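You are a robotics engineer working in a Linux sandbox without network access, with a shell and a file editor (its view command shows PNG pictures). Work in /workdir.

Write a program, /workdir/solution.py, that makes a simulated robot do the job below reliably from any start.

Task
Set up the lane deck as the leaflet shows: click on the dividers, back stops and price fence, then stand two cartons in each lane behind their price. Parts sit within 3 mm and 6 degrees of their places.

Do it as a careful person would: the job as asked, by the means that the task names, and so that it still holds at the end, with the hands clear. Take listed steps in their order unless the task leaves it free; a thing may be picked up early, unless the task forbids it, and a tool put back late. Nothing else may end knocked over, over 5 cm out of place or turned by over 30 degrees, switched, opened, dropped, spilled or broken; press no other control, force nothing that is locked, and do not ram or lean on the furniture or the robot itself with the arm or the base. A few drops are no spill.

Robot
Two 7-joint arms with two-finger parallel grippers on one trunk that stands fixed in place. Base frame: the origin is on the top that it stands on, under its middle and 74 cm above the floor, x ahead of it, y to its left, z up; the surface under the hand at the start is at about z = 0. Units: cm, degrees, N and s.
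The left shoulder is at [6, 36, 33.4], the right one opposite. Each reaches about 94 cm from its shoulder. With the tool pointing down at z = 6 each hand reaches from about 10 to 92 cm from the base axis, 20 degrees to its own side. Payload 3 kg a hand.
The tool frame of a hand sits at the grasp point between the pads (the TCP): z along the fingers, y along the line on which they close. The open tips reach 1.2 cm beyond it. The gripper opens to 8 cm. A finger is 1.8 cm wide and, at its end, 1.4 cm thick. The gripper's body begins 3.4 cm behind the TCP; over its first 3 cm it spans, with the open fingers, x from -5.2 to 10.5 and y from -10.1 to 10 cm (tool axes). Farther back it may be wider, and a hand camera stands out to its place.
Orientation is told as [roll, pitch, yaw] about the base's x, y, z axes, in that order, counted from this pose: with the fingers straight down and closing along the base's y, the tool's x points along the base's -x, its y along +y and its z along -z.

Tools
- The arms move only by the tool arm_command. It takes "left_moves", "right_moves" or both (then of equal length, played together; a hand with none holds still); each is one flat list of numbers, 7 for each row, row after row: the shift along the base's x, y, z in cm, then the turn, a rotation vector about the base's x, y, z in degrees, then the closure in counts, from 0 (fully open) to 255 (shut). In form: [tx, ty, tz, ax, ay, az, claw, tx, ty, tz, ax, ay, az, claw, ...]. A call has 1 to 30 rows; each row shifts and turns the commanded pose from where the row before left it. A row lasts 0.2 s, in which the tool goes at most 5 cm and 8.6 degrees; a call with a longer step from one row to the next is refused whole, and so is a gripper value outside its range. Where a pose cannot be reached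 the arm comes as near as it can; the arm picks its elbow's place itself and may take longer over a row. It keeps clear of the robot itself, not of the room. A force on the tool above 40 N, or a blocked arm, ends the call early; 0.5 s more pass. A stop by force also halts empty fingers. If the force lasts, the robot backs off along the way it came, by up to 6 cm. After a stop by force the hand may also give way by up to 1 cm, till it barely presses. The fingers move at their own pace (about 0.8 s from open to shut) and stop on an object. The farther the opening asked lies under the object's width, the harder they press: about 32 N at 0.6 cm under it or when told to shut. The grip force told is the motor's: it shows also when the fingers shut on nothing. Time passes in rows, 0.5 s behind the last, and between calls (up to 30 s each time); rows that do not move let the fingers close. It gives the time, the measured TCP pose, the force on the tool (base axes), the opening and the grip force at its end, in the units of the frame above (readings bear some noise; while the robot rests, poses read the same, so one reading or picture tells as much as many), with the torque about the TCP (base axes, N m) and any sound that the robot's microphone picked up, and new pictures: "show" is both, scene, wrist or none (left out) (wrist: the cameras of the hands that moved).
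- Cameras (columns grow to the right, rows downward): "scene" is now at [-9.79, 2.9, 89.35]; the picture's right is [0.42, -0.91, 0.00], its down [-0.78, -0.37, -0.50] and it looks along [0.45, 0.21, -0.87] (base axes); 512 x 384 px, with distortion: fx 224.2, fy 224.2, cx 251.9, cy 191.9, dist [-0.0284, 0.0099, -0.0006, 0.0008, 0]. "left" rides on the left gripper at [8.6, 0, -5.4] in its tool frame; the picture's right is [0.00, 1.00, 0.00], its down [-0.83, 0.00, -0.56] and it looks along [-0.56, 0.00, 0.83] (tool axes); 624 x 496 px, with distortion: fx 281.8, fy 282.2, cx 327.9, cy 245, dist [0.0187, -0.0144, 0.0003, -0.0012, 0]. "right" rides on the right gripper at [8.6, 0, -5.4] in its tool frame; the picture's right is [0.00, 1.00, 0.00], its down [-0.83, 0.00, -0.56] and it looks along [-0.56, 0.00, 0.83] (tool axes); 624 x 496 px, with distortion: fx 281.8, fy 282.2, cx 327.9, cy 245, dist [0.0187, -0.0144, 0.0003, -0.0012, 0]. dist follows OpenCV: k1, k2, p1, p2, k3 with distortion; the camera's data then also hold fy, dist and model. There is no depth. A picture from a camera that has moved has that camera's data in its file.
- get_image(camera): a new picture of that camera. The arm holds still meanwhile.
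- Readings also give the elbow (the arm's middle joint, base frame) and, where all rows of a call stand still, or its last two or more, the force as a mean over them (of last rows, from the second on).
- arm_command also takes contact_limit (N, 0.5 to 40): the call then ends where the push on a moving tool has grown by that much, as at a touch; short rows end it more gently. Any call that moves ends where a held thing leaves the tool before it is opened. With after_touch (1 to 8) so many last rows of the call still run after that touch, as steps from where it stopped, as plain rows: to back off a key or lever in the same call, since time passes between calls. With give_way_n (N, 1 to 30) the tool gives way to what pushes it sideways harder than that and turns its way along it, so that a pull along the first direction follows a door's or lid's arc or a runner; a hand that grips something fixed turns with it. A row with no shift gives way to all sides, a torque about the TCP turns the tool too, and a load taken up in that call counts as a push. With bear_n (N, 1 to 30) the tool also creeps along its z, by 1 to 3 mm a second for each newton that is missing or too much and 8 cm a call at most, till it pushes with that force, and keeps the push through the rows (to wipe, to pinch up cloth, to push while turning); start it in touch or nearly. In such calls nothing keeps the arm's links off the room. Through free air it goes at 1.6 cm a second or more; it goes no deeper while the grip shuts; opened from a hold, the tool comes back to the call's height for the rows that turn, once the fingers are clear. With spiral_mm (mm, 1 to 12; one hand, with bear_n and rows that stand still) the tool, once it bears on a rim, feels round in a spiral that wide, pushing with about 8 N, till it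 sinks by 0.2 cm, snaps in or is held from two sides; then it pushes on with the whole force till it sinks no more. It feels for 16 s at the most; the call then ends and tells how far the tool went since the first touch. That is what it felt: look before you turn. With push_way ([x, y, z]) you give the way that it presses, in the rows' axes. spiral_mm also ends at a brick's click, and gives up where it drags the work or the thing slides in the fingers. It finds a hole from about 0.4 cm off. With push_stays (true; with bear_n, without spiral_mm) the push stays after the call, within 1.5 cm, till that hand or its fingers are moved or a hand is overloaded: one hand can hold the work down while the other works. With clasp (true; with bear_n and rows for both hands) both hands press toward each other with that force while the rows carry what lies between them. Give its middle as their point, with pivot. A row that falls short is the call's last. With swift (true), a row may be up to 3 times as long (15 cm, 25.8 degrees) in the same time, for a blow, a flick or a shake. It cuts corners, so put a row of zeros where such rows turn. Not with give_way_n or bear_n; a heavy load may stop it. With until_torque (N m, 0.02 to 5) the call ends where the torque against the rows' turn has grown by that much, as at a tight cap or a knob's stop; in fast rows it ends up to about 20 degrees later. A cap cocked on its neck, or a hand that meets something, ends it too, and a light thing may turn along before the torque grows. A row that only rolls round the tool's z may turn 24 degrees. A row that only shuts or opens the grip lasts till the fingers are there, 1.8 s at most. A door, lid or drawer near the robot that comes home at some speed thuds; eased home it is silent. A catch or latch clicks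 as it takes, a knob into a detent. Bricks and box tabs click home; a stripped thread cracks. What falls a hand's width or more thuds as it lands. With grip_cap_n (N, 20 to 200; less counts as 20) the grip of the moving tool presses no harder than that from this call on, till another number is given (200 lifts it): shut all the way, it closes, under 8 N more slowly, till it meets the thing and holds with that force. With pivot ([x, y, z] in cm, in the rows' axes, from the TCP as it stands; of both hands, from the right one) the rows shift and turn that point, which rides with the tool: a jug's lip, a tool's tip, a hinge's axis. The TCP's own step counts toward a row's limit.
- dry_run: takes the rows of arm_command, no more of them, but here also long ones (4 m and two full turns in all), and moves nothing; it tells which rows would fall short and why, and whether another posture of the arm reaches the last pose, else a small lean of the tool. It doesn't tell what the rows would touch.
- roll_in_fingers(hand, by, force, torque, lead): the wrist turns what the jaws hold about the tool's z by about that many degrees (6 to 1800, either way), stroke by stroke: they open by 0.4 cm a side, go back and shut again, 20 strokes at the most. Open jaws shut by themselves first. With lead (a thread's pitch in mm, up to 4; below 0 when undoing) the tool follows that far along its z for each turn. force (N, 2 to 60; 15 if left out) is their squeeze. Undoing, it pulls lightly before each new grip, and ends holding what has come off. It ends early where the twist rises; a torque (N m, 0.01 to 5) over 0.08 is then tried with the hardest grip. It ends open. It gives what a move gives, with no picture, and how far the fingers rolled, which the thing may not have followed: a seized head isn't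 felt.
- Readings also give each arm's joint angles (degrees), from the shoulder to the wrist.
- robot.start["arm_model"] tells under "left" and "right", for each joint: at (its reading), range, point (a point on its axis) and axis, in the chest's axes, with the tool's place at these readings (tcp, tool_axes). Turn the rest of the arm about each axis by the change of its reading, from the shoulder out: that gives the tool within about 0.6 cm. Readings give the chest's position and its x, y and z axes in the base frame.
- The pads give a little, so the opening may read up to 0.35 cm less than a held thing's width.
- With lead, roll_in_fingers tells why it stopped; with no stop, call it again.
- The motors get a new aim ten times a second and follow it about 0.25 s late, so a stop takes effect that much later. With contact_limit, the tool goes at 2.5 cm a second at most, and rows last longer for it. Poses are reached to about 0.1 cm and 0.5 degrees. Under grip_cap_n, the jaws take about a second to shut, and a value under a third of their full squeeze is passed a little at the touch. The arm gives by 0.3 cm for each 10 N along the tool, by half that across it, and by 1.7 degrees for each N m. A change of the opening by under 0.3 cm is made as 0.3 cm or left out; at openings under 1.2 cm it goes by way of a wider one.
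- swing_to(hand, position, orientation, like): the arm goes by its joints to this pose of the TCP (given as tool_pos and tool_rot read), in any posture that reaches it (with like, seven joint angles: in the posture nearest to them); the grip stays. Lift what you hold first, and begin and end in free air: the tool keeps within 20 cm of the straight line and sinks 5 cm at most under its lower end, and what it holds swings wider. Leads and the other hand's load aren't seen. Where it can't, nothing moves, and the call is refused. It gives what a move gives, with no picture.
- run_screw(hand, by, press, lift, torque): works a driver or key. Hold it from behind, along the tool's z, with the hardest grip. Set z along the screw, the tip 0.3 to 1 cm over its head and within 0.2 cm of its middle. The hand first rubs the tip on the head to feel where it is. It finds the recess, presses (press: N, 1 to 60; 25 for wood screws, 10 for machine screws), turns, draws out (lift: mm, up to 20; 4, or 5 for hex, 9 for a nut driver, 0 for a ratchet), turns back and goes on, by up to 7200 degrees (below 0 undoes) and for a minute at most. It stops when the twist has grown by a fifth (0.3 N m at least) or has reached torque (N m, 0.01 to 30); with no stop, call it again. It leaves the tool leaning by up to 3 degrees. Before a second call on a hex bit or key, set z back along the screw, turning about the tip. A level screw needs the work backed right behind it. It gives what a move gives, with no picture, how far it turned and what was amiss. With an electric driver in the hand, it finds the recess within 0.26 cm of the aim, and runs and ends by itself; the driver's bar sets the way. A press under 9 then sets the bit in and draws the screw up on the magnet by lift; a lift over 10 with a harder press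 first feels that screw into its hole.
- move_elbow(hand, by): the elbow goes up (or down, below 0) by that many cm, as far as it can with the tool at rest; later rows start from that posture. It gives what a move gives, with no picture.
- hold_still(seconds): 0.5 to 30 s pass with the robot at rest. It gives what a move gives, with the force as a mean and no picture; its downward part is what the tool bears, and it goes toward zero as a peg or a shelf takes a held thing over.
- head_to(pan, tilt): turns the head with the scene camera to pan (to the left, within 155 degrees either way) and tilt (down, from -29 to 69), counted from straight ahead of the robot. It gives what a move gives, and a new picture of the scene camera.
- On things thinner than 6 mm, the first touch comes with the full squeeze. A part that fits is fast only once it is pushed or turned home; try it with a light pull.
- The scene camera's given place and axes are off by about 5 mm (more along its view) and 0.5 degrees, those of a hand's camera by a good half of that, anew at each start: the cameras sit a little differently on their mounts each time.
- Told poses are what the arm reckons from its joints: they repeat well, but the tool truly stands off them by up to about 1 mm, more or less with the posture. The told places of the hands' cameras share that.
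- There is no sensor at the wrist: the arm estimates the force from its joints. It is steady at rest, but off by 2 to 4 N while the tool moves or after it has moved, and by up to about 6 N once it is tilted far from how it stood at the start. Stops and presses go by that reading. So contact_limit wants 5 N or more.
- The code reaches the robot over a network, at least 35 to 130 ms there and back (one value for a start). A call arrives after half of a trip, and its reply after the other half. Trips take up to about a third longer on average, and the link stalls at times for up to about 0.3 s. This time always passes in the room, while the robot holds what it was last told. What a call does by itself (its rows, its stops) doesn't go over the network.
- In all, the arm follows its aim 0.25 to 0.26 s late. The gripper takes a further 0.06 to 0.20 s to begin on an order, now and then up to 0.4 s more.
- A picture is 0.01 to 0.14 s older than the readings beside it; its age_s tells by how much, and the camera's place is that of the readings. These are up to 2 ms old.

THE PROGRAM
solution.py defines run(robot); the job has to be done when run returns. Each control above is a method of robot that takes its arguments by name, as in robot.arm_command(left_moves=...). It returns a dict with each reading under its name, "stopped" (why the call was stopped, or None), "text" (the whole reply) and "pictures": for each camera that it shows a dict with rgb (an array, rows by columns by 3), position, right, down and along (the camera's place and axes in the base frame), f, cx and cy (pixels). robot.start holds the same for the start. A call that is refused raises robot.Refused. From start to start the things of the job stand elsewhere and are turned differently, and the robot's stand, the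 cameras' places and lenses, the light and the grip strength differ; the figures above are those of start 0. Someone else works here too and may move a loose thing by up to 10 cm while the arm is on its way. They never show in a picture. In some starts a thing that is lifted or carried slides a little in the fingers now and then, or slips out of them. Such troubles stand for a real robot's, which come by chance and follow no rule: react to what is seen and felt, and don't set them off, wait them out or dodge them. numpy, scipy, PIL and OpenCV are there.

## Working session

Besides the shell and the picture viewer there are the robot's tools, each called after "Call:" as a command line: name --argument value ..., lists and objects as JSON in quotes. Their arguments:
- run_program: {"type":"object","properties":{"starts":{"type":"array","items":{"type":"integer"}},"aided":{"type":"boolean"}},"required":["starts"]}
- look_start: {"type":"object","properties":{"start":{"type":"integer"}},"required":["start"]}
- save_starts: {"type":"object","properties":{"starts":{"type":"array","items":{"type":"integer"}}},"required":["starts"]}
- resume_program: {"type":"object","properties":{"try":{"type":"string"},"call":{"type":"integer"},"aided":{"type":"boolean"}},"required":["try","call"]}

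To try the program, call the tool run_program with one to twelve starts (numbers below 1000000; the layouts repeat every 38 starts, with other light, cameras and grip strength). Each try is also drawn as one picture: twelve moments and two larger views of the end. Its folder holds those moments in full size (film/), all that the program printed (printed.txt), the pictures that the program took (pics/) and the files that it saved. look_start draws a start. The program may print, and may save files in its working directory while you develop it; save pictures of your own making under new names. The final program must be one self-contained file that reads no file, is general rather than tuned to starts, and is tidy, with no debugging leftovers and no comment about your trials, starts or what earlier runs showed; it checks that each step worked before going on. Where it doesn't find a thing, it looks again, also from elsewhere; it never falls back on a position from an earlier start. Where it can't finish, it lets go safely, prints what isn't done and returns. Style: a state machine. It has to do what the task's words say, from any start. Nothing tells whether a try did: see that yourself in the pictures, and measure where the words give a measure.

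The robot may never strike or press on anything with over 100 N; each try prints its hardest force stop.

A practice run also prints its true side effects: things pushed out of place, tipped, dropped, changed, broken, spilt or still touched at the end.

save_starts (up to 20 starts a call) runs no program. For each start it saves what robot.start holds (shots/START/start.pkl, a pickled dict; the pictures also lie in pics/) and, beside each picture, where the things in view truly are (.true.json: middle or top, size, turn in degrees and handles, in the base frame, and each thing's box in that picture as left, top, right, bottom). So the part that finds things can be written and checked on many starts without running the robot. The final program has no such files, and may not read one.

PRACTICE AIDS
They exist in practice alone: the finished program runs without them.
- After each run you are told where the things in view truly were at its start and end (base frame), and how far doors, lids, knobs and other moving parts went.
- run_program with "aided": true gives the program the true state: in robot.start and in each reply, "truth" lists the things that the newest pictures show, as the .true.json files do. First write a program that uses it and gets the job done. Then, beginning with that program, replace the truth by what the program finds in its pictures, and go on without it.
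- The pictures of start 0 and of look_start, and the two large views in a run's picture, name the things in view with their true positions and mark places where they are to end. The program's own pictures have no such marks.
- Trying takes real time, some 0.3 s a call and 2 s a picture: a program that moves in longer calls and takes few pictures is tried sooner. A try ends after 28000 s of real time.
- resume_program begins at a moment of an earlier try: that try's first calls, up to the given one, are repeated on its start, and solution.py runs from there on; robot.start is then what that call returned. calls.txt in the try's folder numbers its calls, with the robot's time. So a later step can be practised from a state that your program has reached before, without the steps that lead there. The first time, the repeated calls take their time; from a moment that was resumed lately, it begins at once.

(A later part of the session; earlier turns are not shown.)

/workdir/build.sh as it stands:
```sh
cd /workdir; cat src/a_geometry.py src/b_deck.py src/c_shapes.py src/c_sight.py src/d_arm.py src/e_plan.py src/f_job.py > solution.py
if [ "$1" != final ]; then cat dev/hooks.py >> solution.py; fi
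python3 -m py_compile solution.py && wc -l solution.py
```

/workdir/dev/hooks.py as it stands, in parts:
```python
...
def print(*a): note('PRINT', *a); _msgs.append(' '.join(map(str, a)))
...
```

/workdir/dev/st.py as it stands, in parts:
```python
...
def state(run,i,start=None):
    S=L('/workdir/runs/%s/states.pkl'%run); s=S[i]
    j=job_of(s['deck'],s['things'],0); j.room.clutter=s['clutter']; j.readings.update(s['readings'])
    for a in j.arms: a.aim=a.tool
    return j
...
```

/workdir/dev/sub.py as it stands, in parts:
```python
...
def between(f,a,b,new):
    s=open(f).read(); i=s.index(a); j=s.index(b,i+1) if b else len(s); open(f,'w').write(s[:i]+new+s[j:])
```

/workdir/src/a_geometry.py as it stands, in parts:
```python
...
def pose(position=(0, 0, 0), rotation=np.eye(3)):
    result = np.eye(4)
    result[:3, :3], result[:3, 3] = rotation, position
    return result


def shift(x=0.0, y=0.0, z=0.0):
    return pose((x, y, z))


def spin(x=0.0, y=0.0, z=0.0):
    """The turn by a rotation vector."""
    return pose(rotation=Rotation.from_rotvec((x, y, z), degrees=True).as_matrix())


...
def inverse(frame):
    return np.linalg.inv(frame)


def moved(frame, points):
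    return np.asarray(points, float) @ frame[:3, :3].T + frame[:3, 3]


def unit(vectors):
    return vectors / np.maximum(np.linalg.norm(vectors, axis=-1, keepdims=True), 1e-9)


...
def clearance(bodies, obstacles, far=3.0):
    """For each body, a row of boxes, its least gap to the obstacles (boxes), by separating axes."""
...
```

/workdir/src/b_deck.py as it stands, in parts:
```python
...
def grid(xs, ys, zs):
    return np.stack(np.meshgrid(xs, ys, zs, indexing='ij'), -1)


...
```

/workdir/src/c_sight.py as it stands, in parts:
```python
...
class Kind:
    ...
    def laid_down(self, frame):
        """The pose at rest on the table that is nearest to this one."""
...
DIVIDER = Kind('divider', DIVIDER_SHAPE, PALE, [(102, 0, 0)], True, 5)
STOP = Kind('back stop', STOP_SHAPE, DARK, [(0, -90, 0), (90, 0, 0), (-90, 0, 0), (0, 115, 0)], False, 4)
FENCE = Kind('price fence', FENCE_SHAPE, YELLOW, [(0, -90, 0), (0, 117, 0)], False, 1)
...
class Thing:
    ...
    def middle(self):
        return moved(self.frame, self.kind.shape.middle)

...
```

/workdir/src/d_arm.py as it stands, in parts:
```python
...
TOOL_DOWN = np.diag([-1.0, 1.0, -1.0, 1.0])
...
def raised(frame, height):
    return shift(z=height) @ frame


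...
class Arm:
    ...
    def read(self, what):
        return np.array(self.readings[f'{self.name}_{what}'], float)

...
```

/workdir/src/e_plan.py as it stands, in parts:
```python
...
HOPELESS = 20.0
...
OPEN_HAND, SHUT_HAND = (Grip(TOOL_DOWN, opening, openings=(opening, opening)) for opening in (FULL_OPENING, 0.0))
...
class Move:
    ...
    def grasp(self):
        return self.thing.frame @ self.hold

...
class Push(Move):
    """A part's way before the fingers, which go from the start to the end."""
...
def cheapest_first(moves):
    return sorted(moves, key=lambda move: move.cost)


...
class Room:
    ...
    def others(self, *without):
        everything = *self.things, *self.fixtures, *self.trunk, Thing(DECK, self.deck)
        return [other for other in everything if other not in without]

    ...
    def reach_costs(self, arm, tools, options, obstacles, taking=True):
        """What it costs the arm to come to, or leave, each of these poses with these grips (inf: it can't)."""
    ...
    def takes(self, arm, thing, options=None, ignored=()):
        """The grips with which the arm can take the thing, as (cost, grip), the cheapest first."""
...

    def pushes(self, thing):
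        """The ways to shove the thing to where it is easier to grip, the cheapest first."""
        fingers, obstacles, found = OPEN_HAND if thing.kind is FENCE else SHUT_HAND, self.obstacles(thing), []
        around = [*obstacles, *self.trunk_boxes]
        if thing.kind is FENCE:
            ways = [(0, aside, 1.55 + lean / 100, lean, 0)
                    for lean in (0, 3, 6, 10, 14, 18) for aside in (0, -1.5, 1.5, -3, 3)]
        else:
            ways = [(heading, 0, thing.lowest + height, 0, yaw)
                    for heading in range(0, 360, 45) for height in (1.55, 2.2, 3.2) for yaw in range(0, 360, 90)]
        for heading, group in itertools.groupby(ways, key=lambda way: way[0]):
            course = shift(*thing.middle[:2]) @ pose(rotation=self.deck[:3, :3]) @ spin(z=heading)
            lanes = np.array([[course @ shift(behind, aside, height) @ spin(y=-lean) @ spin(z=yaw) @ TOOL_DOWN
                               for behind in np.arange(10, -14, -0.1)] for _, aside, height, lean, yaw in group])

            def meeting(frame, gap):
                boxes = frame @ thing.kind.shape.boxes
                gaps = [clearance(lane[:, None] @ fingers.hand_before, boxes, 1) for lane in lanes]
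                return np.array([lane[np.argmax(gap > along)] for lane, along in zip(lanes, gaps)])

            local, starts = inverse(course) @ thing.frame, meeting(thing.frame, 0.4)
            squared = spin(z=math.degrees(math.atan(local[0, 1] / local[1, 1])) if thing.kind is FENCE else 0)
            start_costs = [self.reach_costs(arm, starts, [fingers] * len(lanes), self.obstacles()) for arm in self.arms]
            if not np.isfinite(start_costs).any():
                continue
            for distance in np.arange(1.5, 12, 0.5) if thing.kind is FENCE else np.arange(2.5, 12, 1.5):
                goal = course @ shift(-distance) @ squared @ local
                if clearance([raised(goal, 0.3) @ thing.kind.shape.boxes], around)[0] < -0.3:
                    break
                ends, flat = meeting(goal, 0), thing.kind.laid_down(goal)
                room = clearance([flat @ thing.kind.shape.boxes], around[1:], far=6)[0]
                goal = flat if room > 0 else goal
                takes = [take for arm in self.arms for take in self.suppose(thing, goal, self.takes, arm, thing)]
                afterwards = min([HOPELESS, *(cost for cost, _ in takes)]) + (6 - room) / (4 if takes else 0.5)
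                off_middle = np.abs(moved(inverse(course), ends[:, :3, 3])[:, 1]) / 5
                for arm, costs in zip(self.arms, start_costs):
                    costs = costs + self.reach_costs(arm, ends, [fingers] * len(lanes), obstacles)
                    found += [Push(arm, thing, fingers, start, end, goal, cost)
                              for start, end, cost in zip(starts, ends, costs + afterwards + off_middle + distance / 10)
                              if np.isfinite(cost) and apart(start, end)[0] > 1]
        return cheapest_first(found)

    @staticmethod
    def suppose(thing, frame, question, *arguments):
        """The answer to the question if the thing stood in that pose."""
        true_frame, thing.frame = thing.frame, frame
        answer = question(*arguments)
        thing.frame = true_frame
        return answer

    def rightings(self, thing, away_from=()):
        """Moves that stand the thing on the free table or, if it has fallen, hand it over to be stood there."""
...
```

```bash
cd /workdir && cat > tmp/e19.py <<'EOF'
from dev.sub import *
sub(P,"                afterwards = min([HOPELESS, *(cost for cost, _ in takes)]) + (6 - room) / (4 if takes else 0.5)\n",
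"""                afterwards = min([HOPELESS + 12 - 2 * room, *(cost + max(0, 3 - room) / 2 for cost, _ in takes)])
""")
EOF
python3 -m tmp.e19 && sh build.sh && cat > tmp/q62.py <<'EOF'
from dev.st import *
for run,idx,kind in (('041_start135',(5,9,15),DIVIDER),('041_start132',(11,12,13,16,20),STOP)):
  for i in idx:
    j=state(run,i); r=j.room
    ts=[t for t in r.things if t.kind is kind and not t.place and not t.upright]
    if not ts: print(run,i,'none'); continue
    t=ts[0]
    print(run,i,'middle',moved(inverse(r.deck),t.middle),'z',t.frame[:3,2],'x',t.frame[:3,0],[ (o.kind.name,round(clearance([t.boxes],o.boxes,far=12)[0],1)) for o in r.others(t) if clearance([t.boxes],o.boxes,far=12)[0]<4])
    print('  takes',[len(r.takes(a,t)) for a in j.arms])
    t0=time.time(); P=r.pushes(t); print('  ',len(P),'%.1fs'%(time.time()-t0))
    seen=set()
    for p in P:
        d=np.round(p.end[:3,3]-p.grasp[:3,3],1); key=tuple(np.round(unit(d)))
        if key not in seen: seen.add(key); print('  push',p.arm.name,d,'%.1f'%p.cost)
EOF
python3 -m tmp.q62
```

```text
2398 solution.py
041_start135 5 middle [-0.58 19.4   1.2 ] z [-0.09  0.77 -0.63] x [-0.99 -0.11  0.01] [('deck', np.float64(-0.1))]
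  takes [0, 0]
   141 8.6s
  push right [-0.   4.4  0. ] 7.4
  push right [-2.2  2.2  0. ] 7.7
  push right [4.4 4.4 0. ] 11.1
  push right [-4.4 -0.   0. ] 35.5
  push right [9.2 0.  0. ] 44.8
041_start135 9 middle [-4.65 18.71  1.21] z [-0.05  0.78 -0.63] x [-1.   -0.06  0.01] [('deck', np.float64(-0.1))]
  takes [0, 0]
   74 6.6s
  push right [5.4 5.4 0. ] 13.3
  push right [-3.2  3.2  0. ] 14.0
  push right [-0.   5.9  0. ] 14.0
  push right [-2.9 -0.   0. ] 38.1
041_start135 15 middle [-12.5   18.67   1.23] z [ 0.01  0.97 -0.23] x [-0.99 -0.02 -0.14] [("arm's foot", np.float64(-0.1)), ('deck', np.float64(-0.2))]
  takes [0, 0]
   52 5.3s
  push right [8.6 8.6 0. ] 21.4
  push right [-10.1 -10.1   0. ] 24.9
  push right [-4.4 -0.   0. ] 45.3
041_start132 11 middle [9.86 6.   0.37] z [-0.07  0.9  -0.42] x [ 0.03 -0.42 -0.91] [('price fence', np.float64(0.1)), ('divider', np.float64(1.5)), ('divider', np.float64(2.2)), ('deck', np.float64(0.1))]
  takes [0, 0]
   64 2.8s
  push right [-0.  -3.4  0. ] 32.8
  push right [0. 3. 0.] 33.6
041_start132 12 middle [9.86 6.   0.37] z [-0.07  0.9  -0.42] x [ 0.03 -0.42 -0.91] [('divider', np.float64(1.5)), ('divider', np.float64(2.2)), ('deck', np.float64(0.1))]
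  takes [0, 0]
   112 4.0s
  push right [-0.  -3.5  0. ] 32.7
  push right [0. 3. 0.] 32.7
041_start132 13 middle [9.97 5.44 0.37] z [-0.05  0.91 -0.42] x [ 0.02 -0.42 -0.91] [('divider', np.float64(1.6)), ('divider', np.float64(1.9)), ('deck', np.float64(0.3))]
  takes [0, 0]
   112 4.0s
  push right [-0.  -3.5 -0. ] 32.4
  push right [0.  2.9 0. ] 32.5
041_start132 16 middle [10.06  4.2   0.37] z [-0.03  0.91 -0.42] x [ 0.01 -0.42 -0.91] [('divider', np.float64(1.7)), ('divider', np.float64(1.9)), ('deck', np.float64(0.5))]
  takes [0, 0]
   126 4.8s
  push right [ 2.9 -0.  -0. ] 2.7
  push right [-0.  -3.5 -0. ] 32.1
  push right [0. 3. 0.] 32.2
041_start132 20 middle [10.68  2.32  0.37] z [-0.01  0.91 -0.42] x [ 0.   -0.42 -0.91] [('divider', np.float64(2.4)), ('divider', np.float64(2.4)), ('deck', np.float64(1.1))]
  takes [0, 0]
   140 5.8s
  push right [ 2.7 -2.8 -0. ] 2.5
  push right [ 4.4 -0.   0. ] 25.9
  push right [-0.  -3.5 -0. ] 30.7
  push right [0. 3. 0.] 30.7
```

```bash
cd /workdir && cat > tmp/e20.py <<'EOF'
from dev.sub import *
between(P,"    def pushes(self, thing):","    @staticmethod\n    def suppose",
'''    def pushes(self, thing):
        """The ways to shove the thing to where it is easier to grip, the cheapest first."""
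        if thing.kind is FENCE:
            ways = [(aside, 1.55 + lean / 100, lean, 0) for lean in (0, 3, 6, 10, 14, 18) for aside in (0, -1.5, 1.5, -3, 3)]
            return cheapest_first(self.pushes_along(thing, 0, ways, OPEN_HAND, np.arange(1.5, 12, 0.5)))
        ways = grid((0, -1.3, 1.3), thing.lowest + np.array([1.55, 2.2, 3.2]), [0]).reshape(-1, 3)
        ways = [(*way, yaw) for way in ways for yaw in range(0, 360, 90)]
        return cheapest_first([push for heading in range(0, 360, 45)
                               for push in self.pushes_along(thing, heading, ways, SHUT_HAND, np.arange(2.5, 12, 1.5))])

    def pushes_along(self, thing, heading, ways, fingers, distances):
        """The pushes in one direction, with the fingers held in the ways given as (aside, height, lean, yaw)."""
        def meeting(frame, gap):
            return np.array([np.argmax(clearance(lane[:, None] @ fingers.hand_before, frame @ shape.boxes, 1) < gap)
                             for lane in lanes])

        shape, obstacles = thing.kind.shape, self.obstacles(thing)
        course = shift(*thing.middle[:2]) @ pose(rotation=self.deck[:3, :3]) @ spin(z=heading)
        track = course @ np.array([shift(behind) for behind in np.arange(10, -14, -0.1)])
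        lanes = np.array([track @ shift(0, aside, height) @ spin(y=-lean) @ spin(z=yaw) @ TOOL_DOWN
                          for aside, height, lean, yaw in ways])
        local = inverse(course) @ thing.frame
        squared = course @ spin(z=math.degrees(math.atan(local[0, 1] / local[1, 1])) * (thing.kind is FENCE)) @ local
        starts, touches = meeting(thing.frame, 0.4), meeting(squared, 0)
        met = np.flatnonzero(starts * touches)
        starts, touches, hands = lanes[met, starts[met]], lanes[met, touches[met]], [fingers] * len(met)
        start_costs = [self.reach_costs(arm, starts, hands, self.obstacles()) for arm in self.arms if len(met)]
        start_costs += np.abs(np.array(ways)[met, 0]) / 3
        for distance in distances if np.isfinite(start_costs).any() else ():
            along, around = shift(*-distance * course[:3, 0]), [*obstacles, *self.trunk_boxes]
            if clearance([raised(along @ squared, 0.3) @ shape.boxes], around)[0] < -0.3:
                break
            flat = thing.kind.laid_down(along @ squared)
            room = clearance([flat @ shape.boxes], around[1:], far=6)[0]
            goal = flat if room > 0 else along @ squared
            takes = [cost for arm in self.arms for cost, _ in self.suppose(thing, goal, self.takes, arm, thing)]
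            afterwards = min([HOPELESS + 12 - 2 * room, *np.add(takes, max(0, 3 - room) / 2)]) + distance / 10
            for arm, costs in zip(self.arms, start_costs):
                costs = costs + afterwards + self.reach_costs(arm, along @ touches, hands, obstacles)
                yield from [Push(arm, thing, fingers, start, end, goal, cost)
                            for start, end, cost in zip(starts, along @ touches, costs) if np.isfinite(cost)]

''')
sub(P,"""        start_costs = [self.reach_costs(arm, starts, hands, self.obstacles()) for arm in self.arms if len(met)]
        start_costs += np.abs(np.array(ways)[met, 0]) / 3
        for distance""","""        start_costs = [self.reach_costs(arm, starts, hands, self.obstacles()) + np.abs(np.array(ways)[met, 0]) / 5
                       for arm in self.arms if len(met)]
        for distance""")
sub(P,"""            ways = [(aside, 1.55 + lean / 100, lean, 0) for lean in (0, 3, 6, 10, 14, 18) for aside in (0, -1.5, 1.5, -3, 3)]
""","""            ways = [(aside, 1.55 + lean / 100, lean, 0)
                    for lean in (0, 3, 6, 10, 14, 18) for aside in (0, -1.5, 1.5, -3, 3)]
""")
EOF
python3 -m tmp.e20 && sh build.sh && awk 'length>120' src/*.py; python3 -m tmp.q62; grep -n "def grid" -A5 src/a_geometry.py; grep -n "def clearance" -A28 src/a_geometry.py
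```

```text
2399 solution.py
041_start135 5 middle [-0.58 19.4   1.2 ] z [-0.09  0.77 -0.63] x [-0.99 -0.11  0.01] [('deck', np.float64(-0.1))]
  takes [0, 0]
   373 8.3s
  push right [-0.   4.4  0. ] 5.9
  push right [-2.1  2.1  0. ] 7.1
  push right [4.3 4.3 0. ] 8.9
  push right [-4.4 -0.   0. ] 35.5
  push right [8.2 0.  0. ] 40.7
041_start135 9 middle [-4.65 18.71  1.21] z [-0.05  0.78 -0.63] x [-1.   -0.06  0.01] [('deck', np.float64(-0.1))]
  takes [0, 0]
   233 6.8s
  push right [5.4 5.4 0. ] 11.5
  push right [-3.2  3.2  0. ] 12.1
  push right [-0.   5.9  0. ] 12.8
  push right [-2.9 -0.   0. ] 38.1
041_start135 15 middle [-12.5   18.67   1.23] z [ 0.01  0.97 -0.23] x [-0.99 -0.02 -0.14] [("arm's foot", np.float64(-0.1)), ('deck', np.float64(-0.2))]
  takes [0, 0]
   123 5.2s
  push right [8.6 8.6 0. ] 19.5
  push right [-9. -9.  0.] 23.8
  push right [-4.4 -0.   0. ] 44.3
041_start132 11 middle [9.86 6.   0.37] z [-0.07  0.9  -0.42] x [ 0.03 -0.42 -0.91] [('price fence', np.float64(0.1)), ('divider', np.float64(1.5)), ('divider', np.float64(2.2)), ('deck', np.float64(0.1))]
  takes [0, 0]
   128 3.1s
  push right [-0.  -3.4  0. ] 32.8
  push right [0. 3. 0.] 33.6
041_start132 12 middle [9.86 6.   0.37] z [-0.07  0.9  -0.42] x [ 0.03 -0.42 -0.91] [('divider', np.float64(1.5)), ('divider', np.float64(2.2)), ('deck', np.float64(0.1))]
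  takes [0, 0]
   360 6.0s
  push right [ 2.9 -0.   0. ] 2.9
  push right [ 3.7 -3.8  0. ] 3.5
  push right [-0.  -3.5  0. ] 32.7
  push right [0. 3. 0.] 32.7
041_start132 13 middle [9.97 5.44 0.37] z [-0.05  0.91 -0.42] x [ 0.02 -0.42 -0.91] [('divider', np.float64(1.6)), ('divider', np.float64(1.9)), ('deck', np.float64(0.3))]
  takes [0, 0]
   360 6.5s
  push right [ 2.9 -0.  -0. ] 2.7
  push right [ 2.7 -2.7 -0. ] 3.6
  push right [-0.  -3.5 -0. ] 32.4
  push right [0.  2.9 0. ] 32.5
041_start132 16 middle [10.06  4.2   0.37] z [-0.03  0.91 -0.42] x [ 0.01 -0.42 -0.91] [('divider', np.float64(1.7)), ('divider', np.float64(1.9)), ('deck', np.float64(0.5))]
  takes [0, 0]
   412 6.3s
  push right [ 2.9 -0.  -0. ] 2.7
  push right [ 2.7 -2.7 -0. ] 3.3
  push right [-0.  -3.5 -0. ] 32.1
  push right [0. 3. 0.] 32.2
041_start132 20 middle [10.68  2.32  0.37] z [-0.01  0.91 -0.42] x [ 0.   -0.42 -0.91] [('divider', np.float64(2.4)), ('divider', np.float64(2.4)), ('deck', np.float64(1.1))]
  takes [0, 0]
   359 6.2s
  push right [ 2.7 -2.8 -0. ] 2.5
  push right [ 4.4 -0.   0. ] 25.9
  push right [-0.  -3.5 -0. ] 30.7
  push right [0. 3. 0.] 30.7
79:def clearance(bodies, obstacles, far=3.0):
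80-    """For each body, a row of boxes, its least gap to the obstacles (boxes), by separating axes."""
81-    bodies = np.asarray(bodies)
82-    obstacles = np.broadcast_to(obstacles, (len(bodies),) + np.shape(obstacles)[-3:])
83-    reach = [np.abs(boxes[..., :3, :3]).sum(-1) for boxes in (bodies, obstacles)]
84-    offset = np.abs(bodies[:, :, None, :3, 3] - obstacles[:, None, :, :3, 3])
85-    body, i, j = np.nonzero((offset - reach[0][:, :, None] - reach[1][:, None]).max(-1) < far)
86-    first, second = bodies[body, i, :3], obstacles[body, j, :3]
87-    a, b = (unit(boxes[..., :3].transpose(0, 2, 1)) for boxes in (first, second))
88-    axes = np.concatenate([a, b, unit(np.cross(a[:, :, None], b[:, None]).reshape(-1, 9, 3))], axis=1)
89-    gaps = np.abs(axes @ (first - second)[..., 3:])[..., 0]
90-    gaps -= np.abs(axes @ first[..., :3]).sum(-1) + np.abs(axes @ second[..., :3]).sum(-1)
91-    gaps[np.linalg.norm(axes, axis=-1) < 0.5] = -np.inf
92-    least = np.full(len(bodies), float(far))
93-    np.minimum.at(least, body, gaps.max(axis=1))
94-    return least
```

```bash
cd /workdir && cat > tmp/q63.py <<'EOF'
from dev.st import *
import glob,os
n=0
for d in sorted(glob.glob('runs/04[01]_start*')+glob.glob('runs/039_start*')):
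    t=open(d+'/notes.txt').read()
    if 'price fence: it had to be pushed' not in t and 'price fence: it had to be pushed' not in open(d+'/printed.txt').read(): continue
    j=state(os.path.basename(d),0); r=j.room
    f=[t for t in r.things if t.kind is FENCE][0]
    P=r.pushes(f); print(d,len(P),[(p.arm.name,np.round(p.end[:3,3]-p.grasp[:3,3],1),np.round(p.grasp[:3,3],1),round(p.cost,1)) for p in P[:1]])
    n+=1
    if n>3: break
EOF
python3 -m tmp.q63; mkdir -p tmp/cur && cp src/e_plan.py tmp/cur/ && cp bak/src_16/e_plan.py src/ && sh build.sh && python3 -m tmp.q63; cp tmp/cur/e_plan.py src/ && sh build.sh && python3 -m dev.resume 041_start135 5
```

```text
runs/039_start88 510 [('left', array([-3.4, -0. , -0. ]), array([53.2, 18.4,  1.6]), np.float64(3.3))]
runs/039_start90 200 [('right', array([-1.9,  0. ,  0. ]), array([51.7,  8.2,  1.5]), np.float64(3.1))]
runs/041_start101 240 [('left', array([-4., -0.,  0.]), array([50.3, -2. ,  1.6]), np.float64(3.5))]
2396 solution.py
runs/039_start88 510 [('left', array([-3.4, -0. , -0. ]), array([53.2, 18.4,  1.6]), np.float64(2.8))]
runs/039_start90 200 [('right', array([-2.4,  0. ,  0. ]), array([51.7,  8.2,  1.5]), np.float64(2.6))]
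runs/041_start101 240 [('left', array([-4., -0.,  0.]), array([50.3, -2. ,  1.6]), np.float64(2.8))]
2399 solution.py
resume at call 168
```

Call:
resume_program --try "041_start135" --call 168 --aided true

```text
start 135: the program ran to its end; ended at 1166 s after 516 calls; force stops 0; side effects: none; picture: runs/042_start135/film.png
truly, at the start (base frame, cm): rose soap carton middle [39.0, -14.4, 4.3], turned -103.0 degrees; rose soap carton middle [38.3, -27.4, 4.3], turned -101.0 degrees; air freshener carton middle [10.6, -6.8, 3.9], turned -90.0 degrees; air freshener carton middle [15.2, -22.8, 3.9], turned -115.0 degrees; flush block carton middle [47.8, -19.2, 3.5], turned -105.0 degrees; flush block carton middle [56.3, -16.7, 3.5], turned -122.0 degrees; moth ball carton middle [29.7, -21.7, 3.7], turned -102.0 degrees; moth ball carton middle [29.6, -33.2, 3.7], turned -124.0 degrees; lane divider middle [25.2, 46.9, 2.0], turned -77.0 degrees; lane divider middle [24.2, 41.2, 2.0], turned -97.0 degrees; lane divider middle [26.5, 37.1, 2.0], turned -88.0 degrees; lane divider middle [27.0, 31.4, 2.0], turned -90.0 degrees; lane divider middle [26.5, 27.7, 2.0], turned -92.0 degrees; back stop middle [36.5, 44.1, 2.8], turned -70.0 degrees; back stop middle [37.5, 35.7, 2.8], turned -70.0 degrees; back stop middle [43.2, 39.9, 2.8], turned -84.0 degrees
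truly, at the end (base frame, cm): rose soap carton middle [26.5, 17.6, 5.7], turned -91.0 degrees; rose soap carton middle [23.3, 17.6, 5.7], turned -89.0 degrees; air freshener carton middle [27.1, 9.8, 5.3], turned -90.0 degrees; air freshener carton middle [23.4, 9.8, 5.3], turned 90.0 degrees; flush block carton middle [27.4, 2.1, 4.9], turned -90.0 degrees; flush block carton middle [23.6, 2.1, 4.9], turned 90.0 degrees; moth ball carton middle [26.6, -5.6, 5.1], turned -90.0 degrees; moth ball carton middle [23.4, -5.6, 5.1], turned -91.0 degrees; lane divider middle [28.4, 6.0, 3.4], turned -90.0 degrees; lane divider middle [28.4, 21.4, 3.4], turned -90.0 degrees; lane divider middle [28.4, 13.7, 3.4], turned -90.0 degrees; lane divider middle [28.4, -1.7, 3.4], turned -90.0 degrees; lane divider middle [28.4, -9.4, 3.4], turned -90.0 degrees; back stop middle [30.1, 9.9, 4.2], turned -90.0 degrees; price fence middle [20.8, 6.0, 3.1], turned -90.0 degrees; zero tile middle [24.0, -94.0, 3.7], turned -90.0 degrees
divider: it had to be pushed into the open | divider: it had to be pushed into the open | rose soap carton: it slipped from the fingers | the front rose soap carton is off its place | the lane deck is set up cpu 131
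```

```bash
cd /workdir && sh build.sh && cp src/*.py bak/src_16/
```

```text
2399 solution.py
```

Call:
run_program --starts '[102,103,104,105,106,107]' --aided true

```text
start 102: the program ran to its end; ended at 757 s after 449 calls; force stops 0; side effects: none; picture: runs/043_start102/film.png
truly, at the start (base frame, cm): rose soap carton middle [39.9, -13.3, 4.3], turned -64.0 degrees; rose soap carton middle [42.0, -25.8, 4.3], turned -76.0 degrees; air freshener carton middle [18.1, -11.9, 3.9], turned -121.0 degrees; air freshener carton middle [23.8, -21.9, 3.9], turned -60.0 degrees; flush block carton middle [50.3, -16.3, 3.5], turned -129.0 degrees; flush block carton middle [53.2, -24.1, 3.5], turned -96.0 degrees; moth ball carton middle [32.8, -13.2, 3.7], turned -84.0 degrees; moth ball carton middle [32.3, -25.7, 3.7], turned -102.0 degrees; lane divider middle [39.5, 51.9, 2.0], turned -98.0 degrees; lane divider middle [27.0, 44.4, 2.0], turned -92.0 degrees; lane divider middle [23.7, 39.1, 2.0], turned -92.0 degrees; lane divider middle [30.0, 32.9, 2.0], turned -99.0 degrees; back stop middle [40.3, 45.3, 2.8], turned -91.0 degrees; back stop middle [45.2, 41.4, 2.8], turned -70.0 degrees; back stop middle [60.8, 41.7, 2.8], turned -83.0 degrees; back stop middle [54.2, 37.4, 2.8], turned -100.0 degrees
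truly, at the end (base frame, cm): rose soap carton middle [31.3, 22.6, 5.7], turned -90.0 degrees; rose soap carton middle [28.1, 22.6, 5.7], turned -90.0 degrees; air freshener carton middle [28.5, 14.8, 5.3], turned -90.0 degrees; air freshener carton middle [31.9, 14.8, 5.3], turned -90.0 degrees; flush block carton middle [28.6, 7.3, 4.9], turned -91.0 degrees; flush block carton middle [32.5, 7.1, 4.9], turned -90.0 degrees; moth ball carton middle [31.6, -0.5, 5.1], turned -90.0 degrees; moth ball carton middle [28.2, -0.6, 5.1], turned -90.0 degrees; lane divider middle [33.4, -4.4, 3.4], turned -90.0 degrees; lane divider middle [33.4, 18.7, 3.4], turned -90.0 degrees; lane divider middle [33.4, 11.0, 3.4], turned -90.0 degrees; lane divider middle [33.4, 26.4, 3.4], turned -90.0 degrees; lane divider middle [33.4, 3.3, 3.4], turned -90.0 degrees; back stop middle [35.1, 14.9, 4.2], turned -91.0 degrees; back stop middle [35.9, 7.2, 4.2], turned -90.0 degrees; back stop middle [34.3, 22.6, 4.2], turned -90.0 degrees
the lane deck is set up cpu 114

start 103: the program ran to its end; ended at 752 s after 471 calls; force stops 0; side effects: none; picture: runs/043_start103/film.png
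truly, at the start (base frame, cm): rose soap carton middle [42.7, -1.2, 4.3], turned -145.0 degrees; rose soap carton middle [43.6, -11.1, 4.3], turned -111.0 degrees; air freshener carton middle [23.3, -3.0, 3.9], turned -96.0 degrees; air freshener carton middle [13.4, -13.6, 3.9], turned -55.0 degrees; flush block carton middle [56.6, -5.3, 3.5], turned -79.0 degrees; flush block carton middle [57.8, -14.5, 3.5], turned -78.0 degrees; moth ball carton middle [34.4, -3.3, 3.7], turned -89.0 degrees; moth ball carton middle [35.5, -16.7, 3.7], turned -101.0 degrees; lane divider middle [22.5, 63.0, 2.0], turned -84.0 degrees; lane divider middle [27.4, 56.8, 2.0], turned -77.0 degrees; lane divider middle [31.5, 52.1, 2.0], turned -88.0 degrees; lane divider middle [32.2, 46.4, 2.0], turned -89.0 degrees; lane divider middle [28.6, 42.3, 2.0], turned -82.0 degrees; back stop middle [42.8, 60.8, 2.8], turned -69.0 degrees; back stop middle [43.2, 48.3, 2.8], turned -78.0 degrees; back stop middle [60.7, 52.7, 2.8], turned -55.0 degrees
truly, at the end (base frame, cm): rose soap carton middle [31.2, 32.5, 5.7], turned -90.0 degrees; rose soap carton middle [28.2, 32.5, 5.7], turned -90.0 degrees; air freshener carton middle [31.9, 24.8, 5.3], turned -89.0 degrees; air freshener carton middle [28.5, 24.9, 5.3], turned -90.0 degrees; flush block carton middle [32.5, 17.1, 4.9], turned -90.0 degrees; flush block carton middle [28.6, 17.2, 4.9], turned -90.0 degrees; moth ball carton middle [31.6, 9.3, 5.1], turned -90.0 degrees; moth ball carton middle [28.2, 9.4, 5.1], turned -90.0 degrees; lane divider middle [33.4, 21.0, 3.4], turned -90.0 degrees; lane divider middle [33.4, 13.3, 3.4], turned -90.0 degrees; lane divider middle [33.4, 5.6, 3.4], turned -90.0 degrees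; lane divider middle [33.4, 28.7, 3.4], turned -90.0 degrees; lane divider middle [33.4, 36.4, 3.4], turned -90.0 degrees; back stop middle [35.1, 24.9, 4.2], turned -90.0 degrees; back stop middle [34.7, 9.5, 4.2], turned -90.0 degrees; back stop middle [34.3, 32.6, 4.2], turned -90.0 degrees
the lane deck is set up cpu 125

start 104: the program ran to its end; ended at 798 s after 514 calls; force stops 0; side effects: none; picture: runs/043_start104/film.png
truly, at the start (base frame, cm): rose soap carton middle [41.6, -20.5, 4.3], turned -67.0 degrees; rose soap carton middle [35.4, -32.7, 4.3], turned -99.0 degrees; air freshener carton middle [30.2, -17.2, 3.9], turned -91.0 degrees; air freshener carton middle [28.5, -25.5, 3.9], turned -63.0 degrees; flush block carton middle [55.3, -20.8, 3.5], turned -100.0 degrees; flush block carton middle [50.7, -29.7, 3.5], turned -104.0 degrees; moth ball carton middle [45.8, -11.2, 3.7], turned -70.0 degrees; moth ball carton middle [34.7, -25.3, 3.7], turned -83.0 degrees; lane divider middle [26.0, 48.7, 2.0], turned -93.0 degrees; lane divider middle [30.5, 42.6, 2.0], turned -111.0 degrees; lane divider middle [26.7, 36.7, 2.0], turned -92.0 degrees; lane divider middle [33.5, 31.8, 2.0], turned -89.0 degrees; lane divider middle [29.8, 27.9, 2.0], turned -87.0 degrees; back stop middle [43.6, 45.3, 1.3], turned 50.0 degrees; back stop middle [44.3, 33.0, 2.8], turned -103.0 degrees; back stop middle [52.6, 44.0, 2.8], turned -89.0 degrees
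truly, at the end (base frame, cm): rose soap carton middle [31.3, 17.6, 5.7], turned -91.0 degrees; rose soap carton middle [28.2, 17.6, 5.7], turned -90.0 degrees; air freshener carton middle [31.9, 9.9, 5.3], turned -90.0 degrees; air freshener carton middle [28.4, 9.9, 5.3], turned -90.0 degrees; flush block carton middle [32.6, 2.2, 4.9], turned -91.0 degrees; flush block carton middle [28.7, 2.2, 4.9], turned -90.0 degrees; moth ball carton middle [31.6, -5.5, 5.1], turned -91.0 degrees; moth ball carton middle [28.3, -5.5, 5.1], turned -90.0 degrees; lane divider middle [33.4, 21.4, 3.4], turned -90.0 degrees; lane divider middle [33.4, -9.4, 3.4], turned -90.0 degrees; lane divider middle [33.4, 13.7, 3.4], turned -90.0 degrees; lane divider middle [33.4, -1.7, 3.4], turned -90.0 degrees; lane divider middle [33.4, 6.0, 3.4], turned -91.0 degrees; back stop middle [34.3, 17.6, 4.2], turned -91.0 degrees; back stop middle [34.7, -5.5, 4.2], turned -90.0 degrees; back stop middle [35.9, 2.2, 4.2], turned -90.0 degrees
the lane deck is set up cpu 133

start 105: the program ran to its end; ended at 2871 s after 1500 calls; force stops 0; side effects: lane air broken; picture: runs/043_start105/film.png
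truly, at the start (base frame, cm): rose soap carton middle [43.2, -15.8, 4.3], turned -90.0 degrees; rose soap carton middle [40.2, -28.6, 4.3], turned -125.0 degrees; air freshener carton middle [25.1, -12.0, 3.9], turned -75.0 degrees; air freshener carton middle [15.3, -15.0, 3.9], turned -106.0 degrees; flush block carton middle [53.4, -15.1, 3.5], turned -76.0 degrees; flush block carton middle [52.2, -23.5, 3.5], turned -76.0 degrees; moth ball carton middle [35.7, -14.7, 3.7], turned -78.0 degrees; moth ball carton middle [32.4, -25.6, 3.7], turned -111.0 degrees; lane divider middle [21.8, 53.7, 2.0], turned -95.0 degrees; lane divider middle [31.4, 47.8, 2.0], turned -85.0 degrees; lane divider middle [33.0, 42.6, 2.0], turned -92.0 degrees; lane divider middle [27.1, 37.5, 2.0], turned -100.0 degrees; lane divider middle [31.8, 33.0, 2.0], turned -91.0 degrees; back stop middle [45.1, 48.2, 2.8], turned -115.0 degrees; back stop middle [43.8, 33.9, 2.8], turned -94.0 degrees; back stop middle [55.4, 48.7, 2.8], turned -68.0 degrees
truly, at the end (base frame, cm): rose soap carton middle [31.2, 22.6, 5.7], turned -90.0 degrees; rose soap carton middle [40.2, -28.6, 4.3], turned -125.0 degrees; air freshener carton middle [31.9, 14.9, 5.3], turned -90.0 degrees; air freshener carton middle [47.0, -14.5, 1.6], turned 25.0 degrees; flush block carton middle [32.5, 7.1, 4.9], turned -90.0 degrees; flush block carton middle [28.6, 7.2, 4.9], turned -90.0 degrees; moth ball carton middle [31.6, -0.4, 5.1], turned -90.0 degrees; moth ball carton middle [28.3, -0.5, 5.1], turned -89.0 degrees; lane divider middle [33.4, 26.5, 3.4], turned -90.0 degrees; lane divider middle [33.4, 3.3, 3.4], turned -90.0 degrees; lane divider middle [33.4, -4.4, 3.4], turned 90.0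 degrees; lane divider middle [33.4, 18.7, 3.4], turned -90.0 degrees; lane divider middle [33.4, 11.0, 3.4], turned -90.0 degrees; back stop middle [35.1, 14.9, 4.2], turned -90.0 degrees; back stop middle [34.7, -0.5, 4.2], turned -90.0 degrees; back stop middle [34.3, 22.6, 4.2], turned -90.0 degrees
rip missed it | air freshener carton: the grip missed it | air freshener carton: the grip missed it | air freshener carton: the grip missed it | air freshener carton: the grip missed it | air freshener carton: the grip missed it | air freshener carton: the grip missed it | CRASH ntimeError('dev cap')
                                              ^^^^^^^^^^^^^^^^^^^^^^^^^^^^^
RuntimeError: dev cap
 cpu 510

start 106: the program ran to its end; ended at 719 s after 433 calls; force stops 0; side effects: none; picture: runs/043_start106/film.png
truly, at the start (base frame, cm): rose soap carton middle [40.5, -11.6, 4.3], turned -82.0 degrees; rose soap carton middle [43.0, -25.0, 4.3], turned -106.0 degrees; air freshener carton middle [16.5, -12.4, 3.9], turned -94.0 degrees; air freshener carton middle [13.7, -23.1, 3.9], turned -63.0 degrees; flush block carton middle [56.2, -5.9, 3.5], turned -71.0 degrees; flush block carton middle [58.2, -21.0, 3.5], turned -70.0 degrees; moth ball carton middle [32.2, -14.1, 3.7], turned -71.0 degrees; moth ball carton middle [33.5, -27.3, 3.7], turned -50.0 degrees; lane divider middle [26.5, 55.8, 2.0], turned -88.0 degrees; lane divider middle [29.1, 47.4, 2.0], turned -80.0 degrees; lane divider middle [30.0, 42.9, 2.0], turned -88.0 degrees; lane divider middle [31.1, 37.7, 2.0], turned -97.0 degrees; lane divider middle [31.5, 32.7, 2.0], turned -92.0 degrees; back stop middle [42.8, 47.1, 2.8], turned -104.0 degrees; back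 stop middle [43.8, 39.1, 2.8], turned -111.0 degrees; back stop middle [50.8, 47.7, 2.8], turned -68.0 degrees
truly, at the end (base frame, cm): rose soap carton middle [31.3, 22.6, 5.7], turned -90.0 degrees; rose soap carton middle [28.2, 22.5, 5.7], turned -90.0 degrees; air freshener carton middle [32.0, 14.8, 5.3], turned -90.0 degrees; air freshener carton middle [28.5, 14.8, 5.3], turned -90.0 degrees; flush block carton middle [32.5, 7.1, 4.9], turned -90.0 degrees; flush block carton middle [28.6, 7.1, 4.9], turned -90.0 degrees; moth ball carton middle [31.5, -0.6, 5.1], turned -90.0 degrees; moth ball carton middle [28.3, -0.6, 5.1], turned -90.0 degrees; lane divider middle [33.4, 18.7, 3.4], turned -90.0 degrees; lane divider middle [33.4, 26.4, 3.4], turned -90.0 degrees; lane divider middle [33.4, 11.0, 3.4], turned -90.0 degrees; lane divider middle [33.4, 3.3, 3.4], turned -90.0 degrees; lane divider middle [33.4, -4.4, 3.4], turned -90.0 degrees; back stop middle [35.9, 7.2, 4.2], turned -90.0 degrees; back stop middle [34.7, -0.6, 4.2], turned -90.0 degrees; back stop middle [35.1, 14.8, 4.2], turned -90.0 degrees
the lane deck is set up cpu 110

start 107: the program ran to its end; ended at 691 s after 433 calls; force stops 0; side effects: none; picture: runs/043_start107/film.png
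truly, at the start (base frame, cm): rose soap carton middle [40.3, -19.1, 4.3], turned -100.0 degrees; rose soap carton middle [41.6, -26.7, 4.3], turned -75.0 degrees; air freshener carton middle [14.9, -7.6, 3.9], turned -68.0 degrees; air freshener carton middle [21.4, -30.5, 3.9], turned -55.0 degrees; flush block carton middle [47.1, -19.1, 3.5], turned -97.0 degrees; flush block carton middle [53.7, -27.1, 3.5], turned -116.0 degrees; moth ball carton middle [32.4, -20.2, 3.7], turned -107.0 degrees; moth ball carton middle [34.9, -31.8, 3.7], turned 56.0 degrees; lane divider middle [23.9, 45.6, 2.0], turned -92.0 degrees; lane divider middle [32.5, 41.4, 2.0], turned -97.0 degrees; lane divider middle [32.1, 36.6, 2.0], turned -85.0 degrees; lane divider middle [31.4, 32.2, 2.0], turned -86.0 degrees; lane divider middle [26.4, 27.9, 2.0], turned -95.0 degrees; back stop middle [44.0, 45.6, 2.8], turned -77.0 degrees; back stop middle [46.6, 24.1, 2.8], turned -78.0 degrees; back stop middle [51.0, 40.1, 2.8], turned -59.0 degrees
truly, at the end (base frame, cm): rose soap carton middle [31.3, 17.6, 5.7], turned -90.0 degrees; rose soap carton middle [28.2, 17.5, 5.7], turned -90.0 degrees; air freshener carton middle [31.8, 9.8, 5.3], turned -90.0 degrees; air freshener carton middle [28.5, 9.8, 5.3], turned -90.0 degrees; flush block carton middle [32.6, 2.1, 4.9], turned -90.0 degrees; flush block carton middle [28.7, 2.2, 4.9], turned -90.0 degrees; moth ball carton middle [31.6, -5.7, 5.1], turned -90.0 degrees; moth ball carton middle [28.3, -5.6, 5.1], turned 90.0 degrees; lane divider middle [33.4, 21.4, 3.4], turned -90.0 degrees; lane divider middle [33.4, 13.7, 3.4], turned -90.0 degrees; lane divider middle [33.4, 6.0, 3.4], turned -90.0 degrees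; lane divider middle [33.4, -9.4, 3.4], turned -90.0 degrees; lane divider middle [33.4, -1.7, 3.4], turned -90.0 degrees; back stop middle [34.3, 17.6, 4.2], turned -90.0 degrees; back stop middle [34.7, -5.5, 4.2], turned -90.0 degrees; back stop middle [35.1, 9.9, 4.2], turned -90.0 degrees
the lane deck is set up cpu 116
```

```bash
cd /workdir && cat runs/043_start105/printed.txt | cut -c1-200 | uniq -c | head -40; grep -v TRUTH runs/043_start105/notes.txt | grep -n -i "air\|setback" | cut -c1-260 | sed -n 1,70p
```

```text
      1 rip missed it | air freshener carton: the grip missed it | air freshener carton: the grip missed it | air freshener carton: the grip missed it | air freshener carton: the grip missed it | air freshene
      1                                               ^^^^^^^^^^^^^^^^^^^^^^^^^^^^^
      1 RuntimeError: dev cap
      1  cpu 510
122:   agree update air freshener carton [ 15.26 -14.96   3.9 ] 0.00 0.00 
123:   agree update air freshener carton [ 25.08 -11.91   3.9 ] 0.82 0.14 
267:   agree update air freshener carton [ 15.26 -14.96   3.9 ] 0.92 0.48 
268:   agree update air freshener carton [ 25.08 -11.91   3.9 ] 0.94 1.96 
344:   agree update air freshener carton [ 15.26 -14.96   3.9 ] 0.00 0.00 
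345:   agree update air freshener carton [ 25.09 -11.87   3.9 ] 0.00 0.00 
443:   agree update air freshener carton [ 15.26 -14.96   3.9 ] 0.91 0.42 
444:   agree update air freshener carton [ 25.09 -11.87   3.9 ] 0.92 1.93 
496:   agree update air freshener carton [ 15.26 -14.96   3.9 ] 0.92 0.41 
497:   agree update air freshener carton [ 25.07 -11.86   3.9 ] 0.92 1.94 
545:   agree approach air freshener carton [ 25.08 -11.86   3.9 ] 0.85 0.37 
566:  PLAN Move left air freshener carton [ 25.08 -11.86   3.9 ] -> rear air freshener carton [31.87 14.94  1.4 ] grip [0.  0.  7.6] 5.5 z [-0.26  0.   -0.97] cost 4.2 cpu 3.5
570:   agree approach air freshener carton [ 15.26 -14.96   3.9 ] 0.86 0.84 
571:   agree approach air freshener carton [ 25.06 -11.91   3.9 ] 0.99 1.00 
581:  AIM air freshener carton slide [ 0.02  0.08  0.   -0.06  0.04  0.02] deck [-0.01  0.   -0.    0.12  0.01  0.07]
629:   agree update air freshener carton [ 15.26 -14.96   3.9 ] 0.90 0.56 
630:   agree update air freshener carton [31.87 14.94  5.3 ] 0.68 2.95 at place
698:  PLAN Move left air freshener carton [ 15.26 -14.96   3.9 ] -> front air freshener carton [28.37 14.94  1.4 ] grip [0.  0.  7.9] 5.5 z [ 0.26  0.   -0.97] cost 10.8 cpu 1.1
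702:   agree approach air freshener carton [ 15.2  -14.89   3.9 ] 0.99 1.00 
713:PRINT air freshener carton: it slipped from the fingers
729:   agree update air freshener carton [31.86 14.97  5.3 ] 0.71 2.97 at place
745:  PLAN Handover left air freshener carton [16.44  2.52  1.6 ] -> None [ 44.   -10.03  10.63] grip [-1.6  0.   0.9] 5.5 z [1. 0. 0.] cost 7.9 cpu 5.2
749:   agree approach air freshener carton [16.38  2.55  1.6 ] 0.97 1.00 
758:  AIM air freshener carton slide [-0.16  0.07 -0.02  0.02 -0.59 -0.08] deck [0. 0. 0. 0. 0. 0.]
775:PRINT air freshener carton: it slipped from the fingers
791:   agree update air freshener carton [31.82 14.9   5.3 ] 0.75 0.63 at place
810:  PLAN Move right air freshener carton [ 46.77 -14.62   1.6 ] -> None [ 48.38 -12.9    0.  ] grip [-0.8  0.   3.9] 5.5 z [ 0.87  0.   -0.5 ] cost 2.6 cpu 1.3
817:   agree approach air freshener carton [ 46.74 -14.68   1.6 ] 0.74 1.00 
824:PRINT air freshener carton: the grip missed it
841:   agree update air freshener carton [31.82 14.9   5.3 ] 0.63 0.14 at place
860:  PLAN Move left air freshener carton [ 46.94 -14.55   1.6 ] -> None [48.37 -0.9   0.  ] grip [-1.6  0.   3.9] 5.5 z [ 0.87  0.   -0.5 ] cost 5.5 cpu 7.3
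866:   agree approach air freshener carton [ 46.96 -14.65   1.6 ] 0.72 1.00 
873:PRINT air freshener carton: the grip missed it
890:   agree update air freshener carton [31.82 14.9   5.3 ] 0.80 0.42 at place
909:  PLAN Move right air freshener carton [ 47.11 -14.49   1.6 ] -> None [ 48.38 -18.9    0.  ] grip [-1.6  0.   3.9] 5.5 z [ 0.87  0.   -0.5 ] cost 6.4 cpu 1.4
916:   agree approach air freshener carton [ 47.05 -14.52   1.6 ] 0.73 1.00 
923:PRINT air freshener carton: the grip missed it
940:   agree update air freshener carton [31.82 14.9   5.3 ] 0.65 0.15 at place
959:  PLAN Move left air freshener carton [ 47.28 -14.4    1.6 ] -> None [48.37 -0.9   0.  ] grip [-1.6  0.   3.9] 5.5 z [ 0.87  0.   -0.5 ] cost 9.5 cpu 7.2
965:   agree approach air freshener carton [ 47.31 -14.48   1.6 ] 0.72 1.00 
972:PRINT air freshener carton: the grip missed it
989:   agree update air freshener carton [31.82 14.9   5.3 ] 0.82 0.40 at place
1008:  PLAN Move right air freshener carton [ 47.06 -14.49   1.6 ] -> None [ 48.38 -12.9    0.  ] grip [-0.8  0.   3.9] 5.5 z [ 0.87  0.   -0.5 ] cost 10.3 cpu 1.3
1015:   agree approach air freshener carton [ 47.03 -14.48   1.6 ] 0.74 1.00 
1022:PRINT air freshener carton: the grip missed it
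1039:   agree update air freshener carton [31.82 14.9   5.3 ] 0.58 0.17 at place
1058:  PLAN Move left air freshener carton [ 46.89 -14.55   1.6 ] -> None [48.37 -0.9   0.  ] grip [-1.6  0.   3.9] 5.5 z [ 0.87  0.   -0.5 ] cost 13.4 cpu 6.8
1064:   agree approach air freshener carton [ 46.77 -14.72   1.6 ] 0.72 1.00 
1071:PRINT air freshener carton: the grip missed it
1088:   agree update air freshener carton [31.82 14.9   5.3 ] 0.81 0.42 at place
1107:  PLAN Move right air freshener carton [ 46.98 -14.55   1.6 ] -> None [ 48.38 -18.9    0.  ] grip [-1.6  0.   3.9] 5.5 z [ 0.87  0.   -0.5 ] cost 14.3 cpu 1.3
1114:   agree approach air freshener carton [ 46.9  -14.58   1.6 ] 0.74 1.00 
1121:PRINT air freshener carton: the grip missed it
1138:   agree update air freshener carton [31.82 14.9   5.3 ] 0.58 0.22 at place
1157:  PLAN Move left air freshener carton [ 47.07 -14.48   1.6 ] -> None [48.37 -0.9   0.  ] grip [-1.6  0.   3.9] 5.5 z [ 0.87  0.   -0.5 ] cost 17.2 cpu 7.0
1163:   agree approach air freshener carton [ 47.1  -14.58   1.6 ] 0.71 1.00 
1170:PRINT air freshener carton: the grip missed it
1187:   agree update air freshener carton [31.82 14.9   5.3 ] 0.81 0.40 at place
1206:  PLAN Move right air freshener carton [ 46.88 -14.58   1.6 ] -> None [ 48.38 -12.9    0.  ] grip [-0.8  0.   3.9] 5.5 z [ 0.87  0.   -0.5 ] cost 18.1 cpu 1.3
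1213:   agree approach air freshener carton [ 46.84 -14.65   1.6 ] 0.73 1.00 
1220:PRINT air freshener carton: the grip missed it
1237:   agree update air freshener carton [31.82 14.9   5.3 ] 0.64 0.14 at place
1256:  PLAN Move left air freshener carton [ 46.7  -14.67   1.6 ] -> None [48.37 -0.9   0.  ] grip [-1.6  0.   3.9] 5.5 z [ 0.87  0.   -0.5 ] cost 21.0 cpu 7.3
1262:   agree approach air freshener carton [ 46.66 -14.78   1.6 ] 0.72 1.00 
1269:PRINT air freshener carton: the grip missed it
1286:   agree update air freshener carton [31.82 14.9   5.3 ] 0.81 0.42 at place
1305:  PLAN Move right air freshener carton [ 46.39 -14.79   1.6 ] -> None [ 48.38 -18.9    0.  ] grip [-1.6  0.   3.9] 5.5 z [ 0.87  0.   -0.5 ] cost 21.5 cpu 1.4
1312:   agree approach air freshener carton [ 46.35 -14.85   1.6 ] 0.73 1.00 
1319:PRINT air freshener carton: the grip missed it
1336:   agree update air freshener carton [31.82 14.9   5.3 ] 0.68 0.09 at place
```

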